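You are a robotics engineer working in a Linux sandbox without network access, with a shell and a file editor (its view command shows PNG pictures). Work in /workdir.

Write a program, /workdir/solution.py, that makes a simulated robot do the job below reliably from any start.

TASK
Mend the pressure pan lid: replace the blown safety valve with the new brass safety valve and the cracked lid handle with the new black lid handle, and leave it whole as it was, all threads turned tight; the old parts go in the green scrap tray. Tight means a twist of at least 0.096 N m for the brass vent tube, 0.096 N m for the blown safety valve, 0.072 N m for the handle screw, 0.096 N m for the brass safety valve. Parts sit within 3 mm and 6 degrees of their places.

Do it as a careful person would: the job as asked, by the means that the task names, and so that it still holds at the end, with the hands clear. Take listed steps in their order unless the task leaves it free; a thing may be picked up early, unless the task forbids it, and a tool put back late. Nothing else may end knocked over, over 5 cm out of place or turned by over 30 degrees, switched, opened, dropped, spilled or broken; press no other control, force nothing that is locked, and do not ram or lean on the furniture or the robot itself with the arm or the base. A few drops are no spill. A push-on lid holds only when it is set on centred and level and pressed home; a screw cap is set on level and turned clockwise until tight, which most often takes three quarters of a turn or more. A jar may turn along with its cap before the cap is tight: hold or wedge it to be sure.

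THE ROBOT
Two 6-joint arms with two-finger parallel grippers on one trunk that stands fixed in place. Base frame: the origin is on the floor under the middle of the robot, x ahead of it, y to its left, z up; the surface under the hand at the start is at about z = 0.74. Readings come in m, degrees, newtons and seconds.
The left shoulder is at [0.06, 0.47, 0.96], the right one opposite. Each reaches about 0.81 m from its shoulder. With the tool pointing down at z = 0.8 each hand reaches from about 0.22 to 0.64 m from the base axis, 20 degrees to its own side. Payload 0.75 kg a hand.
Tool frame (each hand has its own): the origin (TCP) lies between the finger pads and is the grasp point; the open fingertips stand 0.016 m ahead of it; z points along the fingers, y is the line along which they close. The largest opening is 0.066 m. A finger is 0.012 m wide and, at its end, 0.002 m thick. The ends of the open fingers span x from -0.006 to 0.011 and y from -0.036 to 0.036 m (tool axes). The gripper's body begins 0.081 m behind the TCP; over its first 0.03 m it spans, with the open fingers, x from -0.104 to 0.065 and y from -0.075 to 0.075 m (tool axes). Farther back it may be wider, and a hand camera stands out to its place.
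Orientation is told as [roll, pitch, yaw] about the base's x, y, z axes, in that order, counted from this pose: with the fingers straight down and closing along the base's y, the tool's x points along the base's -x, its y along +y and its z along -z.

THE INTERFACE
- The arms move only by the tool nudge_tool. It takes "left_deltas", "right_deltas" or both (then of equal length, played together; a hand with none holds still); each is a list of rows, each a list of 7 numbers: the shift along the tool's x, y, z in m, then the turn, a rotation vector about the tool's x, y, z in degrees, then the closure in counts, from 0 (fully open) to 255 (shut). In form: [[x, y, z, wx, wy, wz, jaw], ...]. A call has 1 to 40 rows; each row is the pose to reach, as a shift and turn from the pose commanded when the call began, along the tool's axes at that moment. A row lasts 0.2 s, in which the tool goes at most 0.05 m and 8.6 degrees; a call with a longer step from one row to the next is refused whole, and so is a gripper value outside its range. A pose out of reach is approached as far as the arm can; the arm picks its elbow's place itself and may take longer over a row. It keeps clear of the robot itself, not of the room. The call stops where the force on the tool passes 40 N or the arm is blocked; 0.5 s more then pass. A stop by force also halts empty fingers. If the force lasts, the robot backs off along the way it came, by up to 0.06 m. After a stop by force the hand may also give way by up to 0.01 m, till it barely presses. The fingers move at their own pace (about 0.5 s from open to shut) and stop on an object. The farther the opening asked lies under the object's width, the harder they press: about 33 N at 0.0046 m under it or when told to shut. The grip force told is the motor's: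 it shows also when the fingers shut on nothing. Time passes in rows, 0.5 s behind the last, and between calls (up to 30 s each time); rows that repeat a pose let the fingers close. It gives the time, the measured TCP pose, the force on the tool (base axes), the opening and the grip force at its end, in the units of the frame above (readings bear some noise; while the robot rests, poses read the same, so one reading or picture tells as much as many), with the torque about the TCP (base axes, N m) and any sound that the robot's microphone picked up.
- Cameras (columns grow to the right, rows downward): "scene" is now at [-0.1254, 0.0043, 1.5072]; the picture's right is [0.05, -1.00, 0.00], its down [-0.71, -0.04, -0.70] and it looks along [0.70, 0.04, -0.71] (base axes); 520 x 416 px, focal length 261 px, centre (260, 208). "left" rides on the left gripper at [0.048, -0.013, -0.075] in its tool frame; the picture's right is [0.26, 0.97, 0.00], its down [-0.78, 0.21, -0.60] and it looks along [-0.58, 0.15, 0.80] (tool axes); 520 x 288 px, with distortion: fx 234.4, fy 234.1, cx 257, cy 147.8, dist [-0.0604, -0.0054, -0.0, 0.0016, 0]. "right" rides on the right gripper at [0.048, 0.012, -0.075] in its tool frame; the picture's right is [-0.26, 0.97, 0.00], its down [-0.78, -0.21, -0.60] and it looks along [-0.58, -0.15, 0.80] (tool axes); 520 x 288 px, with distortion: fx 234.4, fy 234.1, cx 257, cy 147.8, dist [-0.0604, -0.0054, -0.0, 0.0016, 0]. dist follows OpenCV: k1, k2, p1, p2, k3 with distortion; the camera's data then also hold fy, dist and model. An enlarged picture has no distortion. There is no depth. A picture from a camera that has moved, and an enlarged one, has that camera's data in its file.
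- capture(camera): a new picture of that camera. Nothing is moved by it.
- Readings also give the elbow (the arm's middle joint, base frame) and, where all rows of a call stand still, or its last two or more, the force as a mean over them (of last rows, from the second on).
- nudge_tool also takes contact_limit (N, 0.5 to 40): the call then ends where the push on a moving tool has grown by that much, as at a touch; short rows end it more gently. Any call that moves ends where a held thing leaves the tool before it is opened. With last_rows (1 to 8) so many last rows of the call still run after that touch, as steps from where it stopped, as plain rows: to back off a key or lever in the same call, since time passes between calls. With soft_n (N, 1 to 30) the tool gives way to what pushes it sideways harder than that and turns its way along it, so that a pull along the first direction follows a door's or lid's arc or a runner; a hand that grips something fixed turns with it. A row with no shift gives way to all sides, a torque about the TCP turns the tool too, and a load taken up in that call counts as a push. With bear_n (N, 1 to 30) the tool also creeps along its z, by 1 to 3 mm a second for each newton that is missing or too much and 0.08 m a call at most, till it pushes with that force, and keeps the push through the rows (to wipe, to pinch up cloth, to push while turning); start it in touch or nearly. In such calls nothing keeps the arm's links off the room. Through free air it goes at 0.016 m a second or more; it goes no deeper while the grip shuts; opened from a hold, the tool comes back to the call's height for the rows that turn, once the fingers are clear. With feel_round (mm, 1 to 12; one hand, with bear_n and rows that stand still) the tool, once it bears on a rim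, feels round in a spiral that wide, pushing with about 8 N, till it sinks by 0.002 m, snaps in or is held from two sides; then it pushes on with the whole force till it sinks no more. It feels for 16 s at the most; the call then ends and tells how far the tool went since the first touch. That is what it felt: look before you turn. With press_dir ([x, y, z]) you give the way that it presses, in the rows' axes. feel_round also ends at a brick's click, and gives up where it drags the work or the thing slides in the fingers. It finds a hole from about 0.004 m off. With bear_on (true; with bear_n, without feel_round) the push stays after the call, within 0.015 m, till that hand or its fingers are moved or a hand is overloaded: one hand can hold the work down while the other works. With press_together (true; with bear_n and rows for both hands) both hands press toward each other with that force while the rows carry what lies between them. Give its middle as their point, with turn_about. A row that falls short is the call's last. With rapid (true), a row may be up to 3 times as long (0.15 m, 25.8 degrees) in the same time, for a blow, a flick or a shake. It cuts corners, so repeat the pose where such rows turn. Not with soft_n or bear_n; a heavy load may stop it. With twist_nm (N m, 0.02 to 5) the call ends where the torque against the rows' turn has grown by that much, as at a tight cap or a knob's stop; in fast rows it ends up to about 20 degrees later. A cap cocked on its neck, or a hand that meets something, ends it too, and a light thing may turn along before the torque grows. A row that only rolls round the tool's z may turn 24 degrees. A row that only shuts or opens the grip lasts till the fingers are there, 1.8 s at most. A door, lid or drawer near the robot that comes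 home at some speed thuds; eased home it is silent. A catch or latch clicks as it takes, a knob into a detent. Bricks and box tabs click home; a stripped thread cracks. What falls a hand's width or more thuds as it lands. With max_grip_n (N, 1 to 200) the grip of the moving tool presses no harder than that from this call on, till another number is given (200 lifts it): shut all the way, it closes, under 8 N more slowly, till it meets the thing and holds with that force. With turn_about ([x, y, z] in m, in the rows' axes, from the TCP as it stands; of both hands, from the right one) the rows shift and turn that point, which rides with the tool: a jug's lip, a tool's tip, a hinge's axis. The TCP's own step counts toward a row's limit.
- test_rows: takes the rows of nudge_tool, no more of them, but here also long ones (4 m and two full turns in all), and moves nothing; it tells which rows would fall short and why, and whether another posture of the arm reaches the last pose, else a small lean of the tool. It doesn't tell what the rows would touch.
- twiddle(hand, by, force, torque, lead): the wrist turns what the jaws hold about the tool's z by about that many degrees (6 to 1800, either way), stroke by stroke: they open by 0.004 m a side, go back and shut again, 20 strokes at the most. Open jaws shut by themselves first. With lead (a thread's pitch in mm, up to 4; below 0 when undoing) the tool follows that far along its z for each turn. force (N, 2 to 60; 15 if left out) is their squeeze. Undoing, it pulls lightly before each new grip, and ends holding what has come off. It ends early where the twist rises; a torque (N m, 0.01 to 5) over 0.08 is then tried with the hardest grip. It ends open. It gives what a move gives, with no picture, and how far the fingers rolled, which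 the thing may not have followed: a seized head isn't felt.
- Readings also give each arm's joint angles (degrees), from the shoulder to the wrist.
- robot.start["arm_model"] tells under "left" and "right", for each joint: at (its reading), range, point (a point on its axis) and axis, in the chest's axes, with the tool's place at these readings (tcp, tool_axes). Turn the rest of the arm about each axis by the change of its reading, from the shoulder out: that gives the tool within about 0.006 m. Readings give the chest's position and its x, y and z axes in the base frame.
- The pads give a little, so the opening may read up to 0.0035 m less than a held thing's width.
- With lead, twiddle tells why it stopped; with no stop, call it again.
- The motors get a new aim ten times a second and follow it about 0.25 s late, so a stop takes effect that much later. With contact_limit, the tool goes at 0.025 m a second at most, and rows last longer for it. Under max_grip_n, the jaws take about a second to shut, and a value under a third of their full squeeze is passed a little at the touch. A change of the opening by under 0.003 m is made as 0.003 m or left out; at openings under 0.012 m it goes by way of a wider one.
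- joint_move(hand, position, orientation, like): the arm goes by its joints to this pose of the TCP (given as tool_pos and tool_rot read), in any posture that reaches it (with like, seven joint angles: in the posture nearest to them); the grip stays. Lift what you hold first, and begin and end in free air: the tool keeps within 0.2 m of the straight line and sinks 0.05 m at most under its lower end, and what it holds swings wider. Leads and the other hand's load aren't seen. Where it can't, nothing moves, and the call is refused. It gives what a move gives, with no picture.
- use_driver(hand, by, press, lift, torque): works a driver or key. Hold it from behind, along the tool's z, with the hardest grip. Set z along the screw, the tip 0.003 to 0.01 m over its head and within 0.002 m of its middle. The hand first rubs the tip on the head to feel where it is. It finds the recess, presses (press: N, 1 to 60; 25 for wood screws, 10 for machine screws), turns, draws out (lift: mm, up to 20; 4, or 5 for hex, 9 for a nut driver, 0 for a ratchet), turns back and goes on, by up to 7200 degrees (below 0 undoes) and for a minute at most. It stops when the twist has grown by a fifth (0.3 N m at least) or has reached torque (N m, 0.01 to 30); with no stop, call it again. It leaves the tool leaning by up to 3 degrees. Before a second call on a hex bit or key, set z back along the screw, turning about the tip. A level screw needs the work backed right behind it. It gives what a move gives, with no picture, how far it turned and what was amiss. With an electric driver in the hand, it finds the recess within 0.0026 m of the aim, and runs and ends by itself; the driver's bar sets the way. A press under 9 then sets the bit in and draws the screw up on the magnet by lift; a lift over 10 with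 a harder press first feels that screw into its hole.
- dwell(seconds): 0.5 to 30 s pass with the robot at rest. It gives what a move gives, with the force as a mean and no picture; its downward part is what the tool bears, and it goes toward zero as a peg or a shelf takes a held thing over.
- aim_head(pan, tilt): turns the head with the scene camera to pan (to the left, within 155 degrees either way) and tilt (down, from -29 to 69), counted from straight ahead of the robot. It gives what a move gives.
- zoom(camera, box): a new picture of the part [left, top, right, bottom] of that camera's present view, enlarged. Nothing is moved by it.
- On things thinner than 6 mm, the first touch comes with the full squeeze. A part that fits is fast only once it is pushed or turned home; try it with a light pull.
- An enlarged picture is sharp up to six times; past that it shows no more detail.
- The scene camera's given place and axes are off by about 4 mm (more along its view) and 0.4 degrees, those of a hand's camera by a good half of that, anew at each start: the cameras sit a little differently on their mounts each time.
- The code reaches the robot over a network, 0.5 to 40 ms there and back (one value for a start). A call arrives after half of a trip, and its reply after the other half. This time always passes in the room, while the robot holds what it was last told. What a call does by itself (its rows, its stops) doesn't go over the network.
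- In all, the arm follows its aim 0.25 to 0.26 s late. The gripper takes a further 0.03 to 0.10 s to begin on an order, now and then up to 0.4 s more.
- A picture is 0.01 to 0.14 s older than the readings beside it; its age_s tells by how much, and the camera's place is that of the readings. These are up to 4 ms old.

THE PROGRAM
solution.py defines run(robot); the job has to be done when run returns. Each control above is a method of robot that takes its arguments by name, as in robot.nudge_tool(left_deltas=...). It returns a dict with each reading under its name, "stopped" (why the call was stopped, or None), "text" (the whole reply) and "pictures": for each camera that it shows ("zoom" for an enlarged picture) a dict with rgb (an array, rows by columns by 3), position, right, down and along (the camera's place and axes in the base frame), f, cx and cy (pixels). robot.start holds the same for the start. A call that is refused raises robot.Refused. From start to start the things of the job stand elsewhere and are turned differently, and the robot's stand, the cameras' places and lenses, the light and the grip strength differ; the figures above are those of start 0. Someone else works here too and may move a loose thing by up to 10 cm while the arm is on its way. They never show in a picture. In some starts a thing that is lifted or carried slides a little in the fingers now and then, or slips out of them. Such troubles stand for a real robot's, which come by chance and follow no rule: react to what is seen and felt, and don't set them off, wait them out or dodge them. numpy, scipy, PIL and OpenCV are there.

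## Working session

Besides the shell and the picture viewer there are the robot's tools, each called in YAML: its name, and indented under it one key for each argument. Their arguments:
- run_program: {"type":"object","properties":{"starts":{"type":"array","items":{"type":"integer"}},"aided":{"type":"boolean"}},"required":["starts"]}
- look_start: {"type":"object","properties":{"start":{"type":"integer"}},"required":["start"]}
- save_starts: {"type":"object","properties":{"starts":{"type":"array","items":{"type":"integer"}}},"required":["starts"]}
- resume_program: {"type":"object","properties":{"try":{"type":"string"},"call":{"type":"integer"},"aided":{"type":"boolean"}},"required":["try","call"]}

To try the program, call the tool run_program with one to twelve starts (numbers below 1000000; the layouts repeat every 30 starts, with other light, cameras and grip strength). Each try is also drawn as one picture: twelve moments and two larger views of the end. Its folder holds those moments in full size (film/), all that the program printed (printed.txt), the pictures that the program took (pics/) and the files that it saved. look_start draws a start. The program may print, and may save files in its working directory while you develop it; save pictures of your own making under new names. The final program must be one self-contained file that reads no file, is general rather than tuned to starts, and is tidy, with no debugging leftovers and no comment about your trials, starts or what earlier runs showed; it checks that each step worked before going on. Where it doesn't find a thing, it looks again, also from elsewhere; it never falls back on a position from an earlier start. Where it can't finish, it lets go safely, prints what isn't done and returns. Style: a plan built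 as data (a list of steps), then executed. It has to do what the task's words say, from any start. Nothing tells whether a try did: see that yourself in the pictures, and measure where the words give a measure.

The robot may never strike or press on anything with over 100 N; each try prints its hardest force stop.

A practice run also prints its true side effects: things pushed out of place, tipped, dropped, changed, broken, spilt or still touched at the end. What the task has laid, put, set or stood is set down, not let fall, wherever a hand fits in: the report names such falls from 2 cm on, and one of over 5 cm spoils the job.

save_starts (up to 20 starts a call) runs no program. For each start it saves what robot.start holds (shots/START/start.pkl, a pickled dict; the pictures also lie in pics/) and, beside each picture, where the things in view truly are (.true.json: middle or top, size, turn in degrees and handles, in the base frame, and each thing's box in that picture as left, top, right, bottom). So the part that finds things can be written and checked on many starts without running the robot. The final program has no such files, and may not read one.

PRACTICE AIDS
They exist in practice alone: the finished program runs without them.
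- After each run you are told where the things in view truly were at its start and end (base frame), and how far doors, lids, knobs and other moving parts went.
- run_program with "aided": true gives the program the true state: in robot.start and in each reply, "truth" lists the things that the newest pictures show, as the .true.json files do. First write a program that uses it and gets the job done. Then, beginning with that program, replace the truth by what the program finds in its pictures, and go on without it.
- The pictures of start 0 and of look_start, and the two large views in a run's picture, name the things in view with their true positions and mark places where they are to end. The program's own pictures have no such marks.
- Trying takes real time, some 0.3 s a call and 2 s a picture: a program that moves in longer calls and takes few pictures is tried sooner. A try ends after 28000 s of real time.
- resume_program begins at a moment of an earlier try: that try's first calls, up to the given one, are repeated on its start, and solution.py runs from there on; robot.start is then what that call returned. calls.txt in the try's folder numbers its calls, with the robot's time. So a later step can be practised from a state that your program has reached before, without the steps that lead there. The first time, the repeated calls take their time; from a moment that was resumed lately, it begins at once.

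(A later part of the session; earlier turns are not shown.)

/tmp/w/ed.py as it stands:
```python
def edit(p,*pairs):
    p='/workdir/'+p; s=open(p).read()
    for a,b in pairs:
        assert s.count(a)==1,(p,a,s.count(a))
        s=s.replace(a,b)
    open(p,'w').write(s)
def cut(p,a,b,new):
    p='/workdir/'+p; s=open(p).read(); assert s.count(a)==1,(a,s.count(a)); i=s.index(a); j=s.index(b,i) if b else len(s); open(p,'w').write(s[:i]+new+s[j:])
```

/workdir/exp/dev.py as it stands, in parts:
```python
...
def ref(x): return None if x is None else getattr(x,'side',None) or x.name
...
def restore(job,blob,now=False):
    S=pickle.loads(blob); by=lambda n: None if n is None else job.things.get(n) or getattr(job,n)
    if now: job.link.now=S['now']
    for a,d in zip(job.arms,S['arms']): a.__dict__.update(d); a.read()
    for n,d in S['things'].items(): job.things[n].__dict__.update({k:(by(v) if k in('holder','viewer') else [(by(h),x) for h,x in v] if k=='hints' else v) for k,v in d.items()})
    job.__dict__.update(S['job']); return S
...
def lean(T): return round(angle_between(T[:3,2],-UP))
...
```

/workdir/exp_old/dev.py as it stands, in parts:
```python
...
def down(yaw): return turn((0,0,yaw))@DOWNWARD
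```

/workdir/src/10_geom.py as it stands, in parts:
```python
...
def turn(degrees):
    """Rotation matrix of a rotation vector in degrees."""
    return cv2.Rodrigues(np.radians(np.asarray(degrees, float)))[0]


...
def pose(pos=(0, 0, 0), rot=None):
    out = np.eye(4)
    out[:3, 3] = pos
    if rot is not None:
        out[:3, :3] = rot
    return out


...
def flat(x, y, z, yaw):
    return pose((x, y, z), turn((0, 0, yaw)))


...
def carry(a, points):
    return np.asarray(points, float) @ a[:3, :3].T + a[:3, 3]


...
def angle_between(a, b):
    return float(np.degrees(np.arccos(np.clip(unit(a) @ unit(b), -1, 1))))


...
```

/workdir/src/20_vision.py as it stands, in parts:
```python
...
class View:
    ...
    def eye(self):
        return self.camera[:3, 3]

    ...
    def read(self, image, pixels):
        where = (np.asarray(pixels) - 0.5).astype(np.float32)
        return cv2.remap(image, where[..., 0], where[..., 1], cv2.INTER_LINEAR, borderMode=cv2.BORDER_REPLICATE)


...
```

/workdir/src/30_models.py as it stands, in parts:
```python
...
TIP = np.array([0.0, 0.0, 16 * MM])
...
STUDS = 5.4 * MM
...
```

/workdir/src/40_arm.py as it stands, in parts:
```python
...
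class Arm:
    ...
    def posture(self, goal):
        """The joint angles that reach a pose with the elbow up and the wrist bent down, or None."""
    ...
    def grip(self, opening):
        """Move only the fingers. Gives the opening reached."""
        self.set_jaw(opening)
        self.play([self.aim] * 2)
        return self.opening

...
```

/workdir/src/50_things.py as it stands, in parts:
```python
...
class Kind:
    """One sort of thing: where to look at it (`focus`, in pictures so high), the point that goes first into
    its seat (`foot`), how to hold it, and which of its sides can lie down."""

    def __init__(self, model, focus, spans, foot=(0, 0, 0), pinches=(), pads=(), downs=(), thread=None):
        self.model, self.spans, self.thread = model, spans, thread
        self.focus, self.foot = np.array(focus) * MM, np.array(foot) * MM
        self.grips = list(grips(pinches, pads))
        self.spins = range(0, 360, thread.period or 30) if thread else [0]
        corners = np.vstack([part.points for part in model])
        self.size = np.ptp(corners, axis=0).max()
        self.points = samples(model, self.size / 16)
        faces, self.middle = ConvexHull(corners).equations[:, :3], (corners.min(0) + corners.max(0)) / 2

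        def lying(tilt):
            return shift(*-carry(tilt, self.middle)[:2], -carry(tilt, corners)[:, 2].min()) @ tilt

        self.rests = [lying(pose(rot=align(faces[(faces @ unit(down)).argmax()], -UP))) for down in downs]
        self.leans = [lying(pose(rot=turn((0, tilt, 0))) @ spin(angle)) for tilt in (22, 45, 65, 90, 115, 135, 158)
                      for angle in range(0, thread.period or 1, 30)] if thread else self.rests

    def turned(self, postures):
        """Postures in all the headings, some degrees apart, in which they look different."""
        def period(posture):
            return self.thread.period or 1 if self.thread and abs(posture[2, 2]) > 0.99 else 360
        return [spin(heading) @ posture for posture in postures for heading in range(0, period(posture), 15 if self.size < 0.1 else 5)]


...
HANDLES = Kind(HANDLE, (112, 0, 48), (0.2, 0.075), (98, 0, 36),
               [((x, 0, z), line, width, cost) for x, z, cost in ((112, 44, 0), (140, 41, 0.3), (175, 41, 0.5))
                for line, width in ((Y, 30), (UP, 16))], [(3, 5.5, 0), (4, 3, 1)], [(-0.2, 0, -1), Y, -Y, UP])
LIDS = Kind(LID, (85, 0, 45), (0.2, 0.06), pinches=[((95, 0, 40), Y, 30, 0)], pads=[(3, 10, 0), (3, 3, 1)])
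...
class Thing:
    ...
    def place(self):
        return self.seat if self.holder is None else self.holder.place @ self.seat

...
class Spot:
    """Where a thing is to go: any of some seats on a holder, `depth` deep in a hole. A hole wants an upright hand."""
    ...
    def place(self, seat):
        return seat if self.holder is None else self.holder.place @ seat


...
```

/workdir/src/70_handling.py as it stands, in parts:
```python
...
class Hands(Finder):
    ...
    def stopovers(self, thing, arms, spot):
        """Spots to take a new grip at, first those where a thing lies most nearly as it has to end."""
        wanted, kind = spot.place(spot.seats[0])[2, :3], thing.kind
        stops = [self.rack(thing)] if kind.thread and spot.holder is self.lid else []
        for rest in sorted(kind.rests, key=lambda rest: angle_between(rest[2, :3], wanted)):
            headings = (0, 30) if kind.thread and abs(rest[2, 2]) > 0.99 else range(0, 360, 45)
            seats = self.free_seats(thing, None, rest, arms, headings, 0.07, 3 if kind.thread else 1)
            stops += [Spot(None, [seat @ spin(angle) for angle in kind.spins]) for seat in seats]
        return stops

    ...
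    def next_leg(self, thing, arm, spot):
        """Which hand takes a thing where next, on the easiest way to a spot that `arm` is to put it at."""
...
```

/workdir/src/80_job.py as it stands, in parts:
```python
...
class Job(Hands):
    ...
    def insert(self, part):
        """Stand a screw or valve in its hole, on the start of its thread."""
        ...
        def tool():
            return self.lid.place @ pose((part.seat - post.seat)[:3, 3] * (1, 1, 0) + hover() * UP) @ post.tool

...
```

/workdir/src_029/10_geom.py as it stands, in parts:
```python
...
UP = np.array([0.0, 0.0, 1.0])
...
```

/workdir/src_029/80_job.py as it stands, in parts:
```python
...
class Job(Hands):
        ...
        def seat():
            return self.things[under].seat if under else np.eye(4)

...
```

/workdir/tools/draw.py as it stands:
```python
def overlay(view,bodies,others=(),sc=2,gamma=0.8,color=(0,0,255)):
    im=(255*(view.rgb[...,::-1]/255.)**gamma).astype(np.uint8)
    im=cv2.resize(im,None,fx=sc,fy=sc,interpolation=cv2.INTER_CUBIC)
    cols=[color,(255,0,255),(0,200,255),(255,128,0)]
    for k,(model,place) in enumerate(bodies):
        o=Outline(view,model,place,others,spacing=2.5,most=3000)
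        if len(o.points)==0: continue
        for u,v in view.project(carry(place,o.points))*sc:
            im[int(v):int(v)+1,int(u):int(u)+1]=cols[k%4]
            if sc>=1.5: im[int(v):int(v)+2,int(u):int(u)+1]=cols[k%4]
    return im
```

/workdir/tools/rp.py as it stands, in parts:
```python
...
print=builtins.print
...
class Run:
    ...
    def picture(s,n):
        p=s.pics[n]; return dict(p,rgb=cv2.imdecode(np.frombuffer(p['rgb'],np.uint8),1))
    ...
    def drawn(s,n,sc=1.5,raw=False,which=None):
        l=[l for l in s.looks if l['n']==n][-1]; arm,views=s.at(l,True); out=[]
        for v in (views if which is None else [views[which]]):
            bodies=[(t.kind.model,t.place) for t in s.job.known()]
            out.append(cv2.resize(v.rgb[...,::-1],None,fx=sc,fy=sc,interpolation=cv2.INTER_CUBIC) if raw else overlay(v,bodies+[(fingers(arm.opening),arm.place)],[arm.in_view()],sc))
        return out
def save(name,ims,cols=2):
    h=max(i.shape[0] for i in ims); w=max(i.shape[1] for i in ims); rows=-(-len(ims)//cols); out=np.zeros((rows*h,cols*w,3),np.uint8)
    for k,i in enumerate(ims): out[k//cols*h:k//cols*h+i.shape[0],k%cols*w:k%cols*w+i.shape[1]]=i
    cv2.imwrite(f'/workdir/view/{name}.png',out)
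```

```bash
cd /workdir && sleep 20; cat /tmp/w/m1.txt; ls runs | tail -15; tail -5 runs/029_start16/log.txt; grep -nE "STEP|>>>|STOP" runs/029_start16/log.txt | tail -20
```

```text
028_start7
028_start8
028_start9
029_start0
029_start1
029_start10
029_start11
029_start16
029_start2
029_start3
029_start4
029_start5
029_start7
029_start8
029_start9
#913   sight l repair tray 0.70 n542 w0 [ 0.4 -0.1  0.3 -0.  -0.  -0.1] offs [-0.2 -0.2  0.   0.9 -0.5 -0.5] at 432 459 y-2.1 TRUE 430 460 760 y-92 t0 0.3s
#913   refit l new handle 0.68 n484 w0 moved [-0.1  0.1  0.1  0.   0.1 -0. ] on repair tray [-128.1   61.5   28. ] y-21 t87 TRUE 422 441 772 y-23 t90
#913 >>> Setback in 'put the new handle on': no hand finds a way to take the new handle there
#915    travel l 1 to [ 280.1  549.9 1064. ] miss [1.8 0.8 0.9 0.  0.7 0.3]
#915 >>> left: ['put the new handle on'] real 2267
471:#578 STEP 8 undo the blown valve t 883.9 real 1617
530:#645 STEP 9 put the blown valve in the scrap tray t 1013.5 real 1753
586:#743 STEP 10 stand the new valve in its hole t 1143.4 real 1870
618:#783 STEP 11 screw the new valve in t 1190.4 real 1916
653:#823 STEP 12 tighten the new valve t 1267.0 real 1989
672:#840 STOPPED stopped in row 3 (left hand): the torque grew by the amount asked; the commanded pose is now the measured one
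685:#851 STOPPED stopped in row 3 (left hand): the torque grew by the amount asked; the commanded pose is now the measured one
694:#858 STEP 13 put the new handle on t 1301.6 real 2034
702:#866 >>> Setback in 'put the new handle on': the new handle is not where it was
722:#886 STEP 13 put the new handle on t 1338.8 real 2076
726:#889 >>> Setback in 'put the new handle on': no hand finds a way to take the new handle there
730:#892 STEP 13 put the new handle on t 1366.3 real 2116
734:#895 >>> Setback in 'put the new handle on': no hand finds a way to take the new handle there
738:#898 STEP 13 put the new handle on t 1392.3 real 2156
742:#901 >>> Setback in 'put the new handle on': no hand finds a way to take the new handle there
746:#904 STEP 13 put the new handle on t 1416.2 real 2192
750:#907 >>> Setback in 'put the new handle on': no hand finds a way to take the new handle there
754:#910 STEP 13 put the new handle on t 1442.1 real 2230
758:#913 >>> Setback in 'put the new handle on': no hand finds a way to take the new handle there
760:#915 >>> left: ['put the new handle on'] real 2267
```

```bash
cd /workdir && sleep 30; cat /tmp/w/m1.txt; sed -n 694,730p runs/029_start16/log.txt | cut -c1-220; cat > /tmp/w/f1.py <<'EOF'
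import sys; sys.path.insert(0,'/workdir/tools')
from rp import *
R=Run('029_start16')
ims=R.drawn(889,1.2)+[cv2.resize(R.picture(k)['rgb'][...,::-1],None,fx=1.2,fy=1.2) for k in sorted(R.pics) if 866<k<886 ][-4:]
save('f1',ims,2)
EOF
python3 /tmp/w/f1.py
```

```text
0 drag [-50.  30.] -8   inners 0/0  outers 0/7  guardg 0/1  crackedh 1/5  blownv 4/38  newv 0/0  newh 1/1  guardg 0/0  inners 1/0  outers 1/0 sim 1251 cpu 20
1 drag [-50.  50.] -8   inners 0/0  outers 0/7  guardg 0/1  crackedh 0/5  blownv 0/0  blownv 1/0  newv 0/0  newh 1/1  guardg 0/0  inners 1/0  outers 1/0 sim 1339 cpu 27
2 drag [-20.  30.] -8   inners 0/0  outers 0/7  guardg 0/1  crackedh 0/5  blownv 0/0  blownv 0/0  newv 1/8  newh 1/1  guardg 1/0  inners 0/0  outers 1/0 sim 1300 cpu 25
3 drag [-80.  40.] -16   inners 0/0  outers 1/15  guardg 0/1  crackedh 0/2  blownv 2/30  newv 1/0  newv 7/38  newh 0/1  guardg 0/0  inners 0/0  outers 2/7 sim 1259 cpu 33
4 drag [-30.  60.] 8   inners 0/0  outers 0/7  guardg 0/7  crackedh 1/5  blownv 2/30  newv 7/38  newh 1/1  guardg 0/8  inners 1/0  outers 1/0 sim 1315 cpu 85
5 drag [0. 0.] 0   inners 0/0  outers 0/7  guardg 0/0  crackedh 1/18  blownv 0/1  blownv 0/0  newv 1/8  newh 1/1  guardg 0/0  inners 1/0  outers 1/0 sim 1248 cpu 26
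6 drag [-60.  50.] -8   inners 0/0  outers 0/7  guardg 0/1  crackedh 0/5  blownv 2/30  newv 0/8  newh 1/1  guardg 1/0  inners 1/0  outers 1/0 sim 1307 cpu 27
7 drag [-30.  50.] -8   inners 0/0  outers 0/7  guardg 0/1  crackedh 0/5  blownv 2/22  newv 0/0  newh 1/1  guardg 1/0  inners 1/0  outers 1/0 sim 1309 cpu 27
8 drag [0. 0.] 0   inners 0/0  outers 1/15  guardg 0/1  crackedh 0/12  crackedh 1/2  blownv 0/1  blownv 0/0  newv 2/30  newv 10/45  newh 0/1  guardg 0/0  inners 0/0  outers 2/7 sim 1279 cpu 57
9 drag [-80.   0.] -16   inners 0/0  outers 1/15  guardg 0/1  crackedh 1/10  blownv 0/1  blownv 0/8  newv 7/53  newv 0/0  newh 0/1  guardg 0/0  inners 0/0  outers 1/0 sim 1319 cpu 27
#858 STEP 13 put the new handle on t 1301.6 real 2034
#861    travel l 3 to [401.8 526.4 851.8] miss [ 0.5  1.3 -2.3  0.6  0.5 -0.4]
#863   sight l repair tray 0.89 n535 w0 [-0.6 -1.9  0.6 -0.   0.1 -0.6] offs [-0.3 -0.1 -0.   0.9 -0.4 -0.6] at 432 459 y-2.0 TRUE 430 460 760 y-92 t0 0.2s
#863   refit l new handle 0.84 n457 w0 moved [ 0.6 -0.8 -0.6 -0.3 -0.1 -0.1] on repair tray [-143.7   65.2    3.2] y0 t0 TRUE 433 525 773 y-2 t0
#863  TAKE left new handle cost 0.1 lean 0 open 44 tip [115.    0.   38.5] q [ -9.  19. 120.  -1.  41. -11.]
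#864    travel l 1 to [405.4 525.3 824.5] miss [ 0.9 -2.2 -1.7 -0.   0.4 -0.4]
#866   sight l repair tray 0.57 n606 w0 [ 0.3  0.3  0.1  0.  -0.  -0.1] offs [-0.3 -0.1  0.   1.  -0.4 -0.6] at 432 459 y-2.0 TRUE 430 460 760 y-92 t0 0.3s
#866   refit l new handle 0.30 n445 w1 moved [-0. -0.  0.  0. -0.  0.] on repair tray [-143.7   65.2    3.2] y0 t0 TRUE 409 458 780 y-23 t103
#866 >>> Setback in 'put the new handle on': the new handle is not where it was
#867 SOUND ['heard: thud']
#867     bear 0 xyz [404.5 527.4 825.6] F [ 2.7  0.3 -1.3]
#868     grip l None 43.7 0.1
#869     plumb off 1.7 F [ 2.2  0.8 -4.7]
#869 SEARCH new handle [([422.0, 441.0, 772.0], 90)]
#870    travel l 1 to [402.6 525.6 851.4] miss [ 0.6 -0.1  0.9 -0.2  0.2  0. ]
#872   sight l repair tray 0.72 n582 w0 [-0.6 -0.4  0.3 -0.   0.   0.1] offs [-0.3 -0.1  0.   1.  -0.4 -0.6] at 432 459 y-1.9 TRUE 430 460 760 y-92 t0 0.2s
#872   refit l new handle 0.32 n463 w1 moved [ 0.  0.  0.  0. -0.  0.] on repair tray [-143.7   65.2    3.2] y0 t0 TRUE 422 441 772 y-23 t90
#874    travel l 1 to [ 280.1  549.9 1064. ] miss [ 1.5  1.3 -1.1 -0.1  0.6 -0.3]
#880   guesses 877 [402.6 525.6] 0.99@419,445 0.77@369,663 0.67@247,438
#880   guesses 878 [402.6 214.7] 0.86@427,349 0.73@247,360 0.56@252,238
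#880   guesses 879 [713.5 525.6] 0.72@810,379 0.64@780,663 0.64@632,663
#880   guesses 880 [713.5 214.7] 0.79@868,345 0.65@757,316 0.56@669,190
#881    travel l 1 to [419.  445.6 895.1] miss [ 3.4  0.3  1.1 -0.1 -0.7  0.3]
#882   sight l repair tray 0.69 n398 w0 [-0.2 -0.2 -0.6 -0.   0.1 -0.2] offs [-0.3 -0.1 -0.   1.  -0.4 -0.6] at 432 459 y-2.0 TRUE 430 460 760 y-92 t0 0.2s
#884    travel l 1 to [421.3 442.2 894.3] miss [ 0.2  0.5  2.3 -0.1 -0.3  0.2]
#885   sight l repair tray 0.63 n482 w0 [-0.4 -0.2  0.3 -0.   0.   0.1] offs [-0.3 -0.1 -0.   0.9 -0.5 -0.6] at 432 459 y-2.0 TRUE 430 460 760 y-92 t0 0.2s
#886  identify new handle [419.  445.6 761.2] True [66. 63. 63. 63. 56. 53. 53. 55. 56. 58. 82. 85. 85. 54. 54. 55. 62. 66. 62. 85. 85. 89.] [422.  442.2 762.3] t88 repair tray TRUE 422 441 772 y-23 t90
#886 FOUND new handle repair tray
#886 STEP 13 put the new handle on t 1338.8 real 2076
#887    travel l 1 to [385.1 437.4 823.5] miss [-2.7  0.3 -0.2  0.   0.2 -0.5]
#889   sight l repair tray 0.72 n555 w0 [ 0.3  0.9 -0.2 -0.   0.  -0.1] offs [-0.3 -0.1  0.   0.9 -0.5 -0.5] at 432 459 y-2.1 TRUE 430 460 760 y-92 t0 0.6s
#889   refit l new handle 0.66 n477 w0 moved [ 4.3 -1.3  0.3  0.4  1.5  0.2] on repair tray [-128.1   61.2   28.4] y-21 t88 TRUE 422 441 772 y-23 t90
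#889 >>> Setback in 'put the new handle on': no hand finds a way to take the new handle there
#890     bear 0 xyz [385.1 436.1 822. ] F [-1.2 -0.2 -2.2]
#891     grip l None 59.7 0.1
#892     plumb off 0.2 F [ 3.9  0.3 -5. ]
#892 STEP 13 put the new handle on t 1366.3 real 2116
```

View /workdir/view/f1.png

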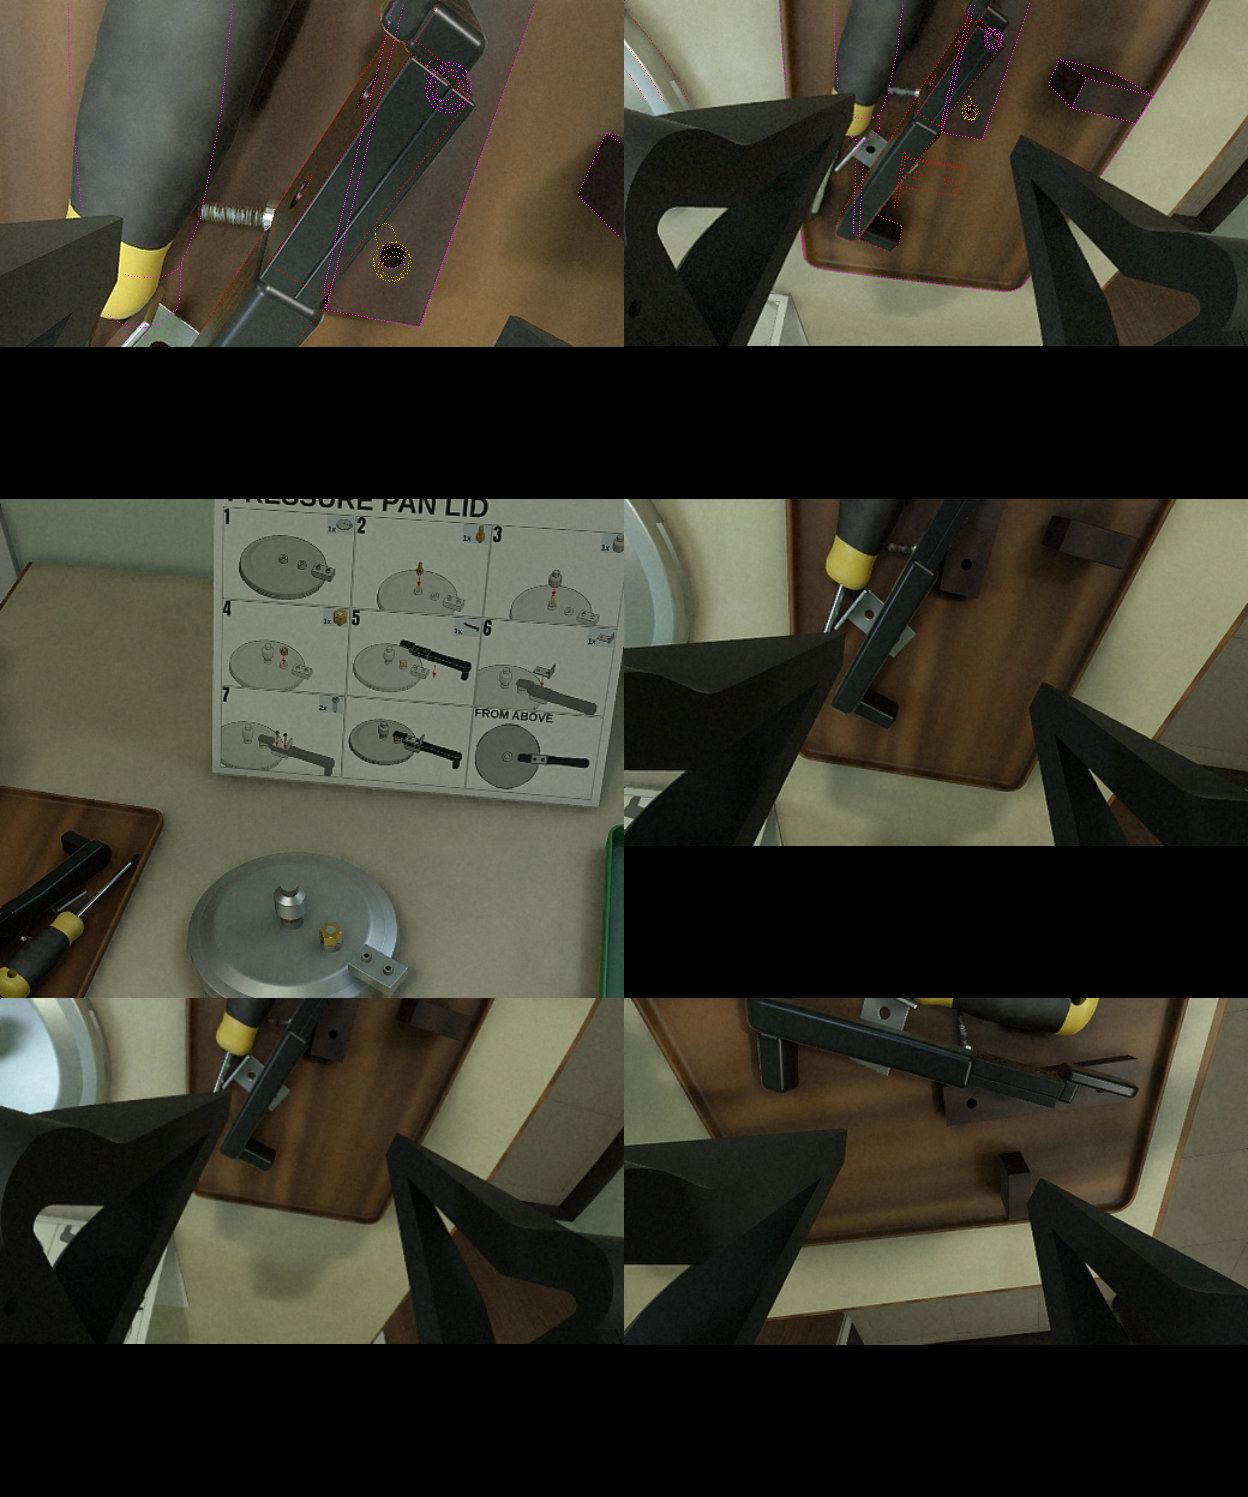

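```bash
cd /workdir && cat > /tmp/w/e1.py <<'EOF'
exec(open('/tmp/w/ed.py').read())
edit('src/50_things.py',
("""    its seat (`foot`), how to hold it, and which of its sides can lie down.\"\"\"

    def __init__(self, model, focus, spans, foot=(0, 0, 0), pinches=(), pads=(), downs=(), thread=None):""",
"""    its seat (`foot`), how to hold it, which of its sides can lie down, and from what slant it rocks onto the first.\"\"\"

    def __init__(self, model, focus, spans, foot=(0, 0, 0), pinches=(), pads=(), downs=(), thread=None, slants=()):"""),
("""        self.leans = [""","""        self.slants = [lying(pose(rot=turn((slant, 0, 0))) @ self.rests[0]) for slant in slants]
        self.leans = ["""),
("""                for line, width in ((Y, 30), (UP, 16))], [(3, 5.5, 0), (4, 3, 1)], [(-0.2, 0, -1), Y, -Y, UP])""",
"""                for line, width in ((Y, 30), (UP, 16))] + [((240.5, 0, z), X, 15.3, 4) for z in (8, 14)],
               [(3, 5.5, 0), (4, 3, 1)], [(-0.2, 0, -1), Y, -Y, UP], slants=(-14, 14))"""))
edit('src/70_handling.py',
("        for rest in sorted(kind.rests, key=lambda rest: angle_between(rest[2, :3], wanted)):","        for rest in sorted(kind.rests + kind.slants, key=lambda rest: angle_between(rest[2, :3], wanted)):"))
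EOF
python3 /tmp/w/e1.py; cat > /tmp/w/f2.py <<'EOF'
import sys; sys.path.insert(0,'/workdir/tools')
from rp import *
R=Run('029_start16'); J=R.job
restore(J,R.D['states']['t889'],True)
h=J.things['new handle']; spot=Spot(J.lid,[np.eye(4)],STUDS)
def show(leg,h):
    c=leg.choice; T=h.place@c.grip.tool; T2=leg.spot.place(c.seat)@c.grip.tool
    print('cost %.1f'%leg.cost,leg.arm.side,'own %.1f'%c.cost,'tip',carry(c.grip.tool,TIP)*1e3,'z',c.grip.tool[:3,2].round(2),'x',c.grip.tool[:3,0].round(2),'lean',lean(T),lean(T2),'open',c.opening,'seat',c.seat[:3,3]*1e3,'tilt',angle_between(c.seat[:3,2],UP),'q',leg.arm.posture(T),leg.arm.posture(T2))
t=time.time()
try: show(J.next_leg(h,J.left,spot),h)
except Trouble as e: print(e)
print(time.time()-t)
for rest in (1,2,3):
  for yaw in (-25,0,25):
    for base,p in ((J.tray,(-0.0,0.065,0.004)),(None,(0.40,0.60,0.74))):
        h.holder=base; h.seat=flat(*p,yaw)@HANDLES.rests[rest]
        if base and yaw: continue
        t=time.time(); print(rest,yaw,ref(base),end=' ')
        try: show(J.next_leg(h,J.left,spot),h)
        except Trouble as e: print(e)
        print('   %.0fs'%(time.time()-t))
EOF
timeout 550 python3 /tmp/w/f2.py
```

```text
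no hand finds a way to take the new handle there
28.125693798065186
1 -25 None cost 45.2 left own 20.8 tip [240.5   6.3   7.8] z [ 0.   0.9 -0.5] x [ 0.  -0.5 -0.9] lean 30 47 open 0.0293 seat [529.3  -0.7 693.9] tilt 18.70851961037749 q [-19.7  46.7  82.   20.8  75.1  35.5] [  52.5   42.8  101.2   89.6   32.3 -108.9]
   26s
1 0 repair tray cost 45.2 left own 20.8 tip [240.5   6.3   7.8] z [ 0.   0.9 -0.5] x [ 0.  -0.5 -0.9] lean 30 47 open 0.0293 seat [529.3  -0.7 693.9] tilt 18.70851961037749 q [-16.   46.2  82.2  30.6  66.   55.4] [  52.5   42.8  101.2   89.6   32.3 -108.9]
   26s
1 0 None cost 45.5 left own 21.1 tip [240.5   6.3   7.8] z [ 0.   0.9 -0.5] x [ 0.  -0.5 -0.9] lean 30 47 open 0.0293 seat [529.3  -0.7 693.9] tilt 18.70851961037749 q [-26.2  45.8  84.   28.2  68.   48.6] [  52.5   42.8  101.2   89.6   32.3 -108.9]
   27s
1 25 None cost 45.2 left own 20.8 tip [240.5   6.3   7.8] z [ 0.   0.9 -0.5] x [ 0.  -0.5 -0.9] lean 30 47 open 0.0293 seat [529.3  -0.7 693.9] tilt 18.70851961037749 q [-32.4  42.3  91.3  35.6  57.1  59.7] [  52.5   42.8  101.2   89.6   32.3 -108.9]
   29s
2 -25 None no hand finds a way to take the new handle there
   24s
2 0 repair tray no hand finds a way to take the new handle there
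   23s
2 0 None no hand finds a way to take the new handle there
   24s
2 25 None no hand finds a way to take the new handle there
   24s
3 -25 None no hand finds a way to take the new handle there
   25s
3 0 repair tray cost 68.0 left own 15.7 tip [240.5   2.5  13.7] z [-0.   0.8  0.6] x [ 0.   0.6 -0.8] lean 52 38 open 0.0293 seat [487.3 -51.2 754.8] tilt 90.00000000000001 q [  0.   61.6  54.6  11.3 115.6  14.3] [  38.6   40.    99.6   45.7   56.6 -128.3]
   25s
3 0 None cost 65.9 left own 13.6 tip [240.5   2.5  13.7] z [-0.   0.8  0.6] x [ 0.   0.6 -0.8] lean 52 38 open 0.0293 seat [487.3 -51.2 754.8] tilt 90.00000000000001 q [ -8.8  56.5  66.2   5.1 110.1   6.9] [  38.6   40.    99.6   45.7   56.6 -128.3]
   25s
3 25 None cost 67.3 left own 15.0 tip [240.5   2.5  13.7] z [-0.   0.8  0.6] x [ 0.   0.6 -0.8] lean 52 38 open 0.0293 seat [487.3 -51.2 754.8] tilt 90.00000000000001 q [-17.4  60.9  56.9  19.  111.6  22.8] [  38.6   40.    99.6   45.7   56.6 -128.3]
   23s
```

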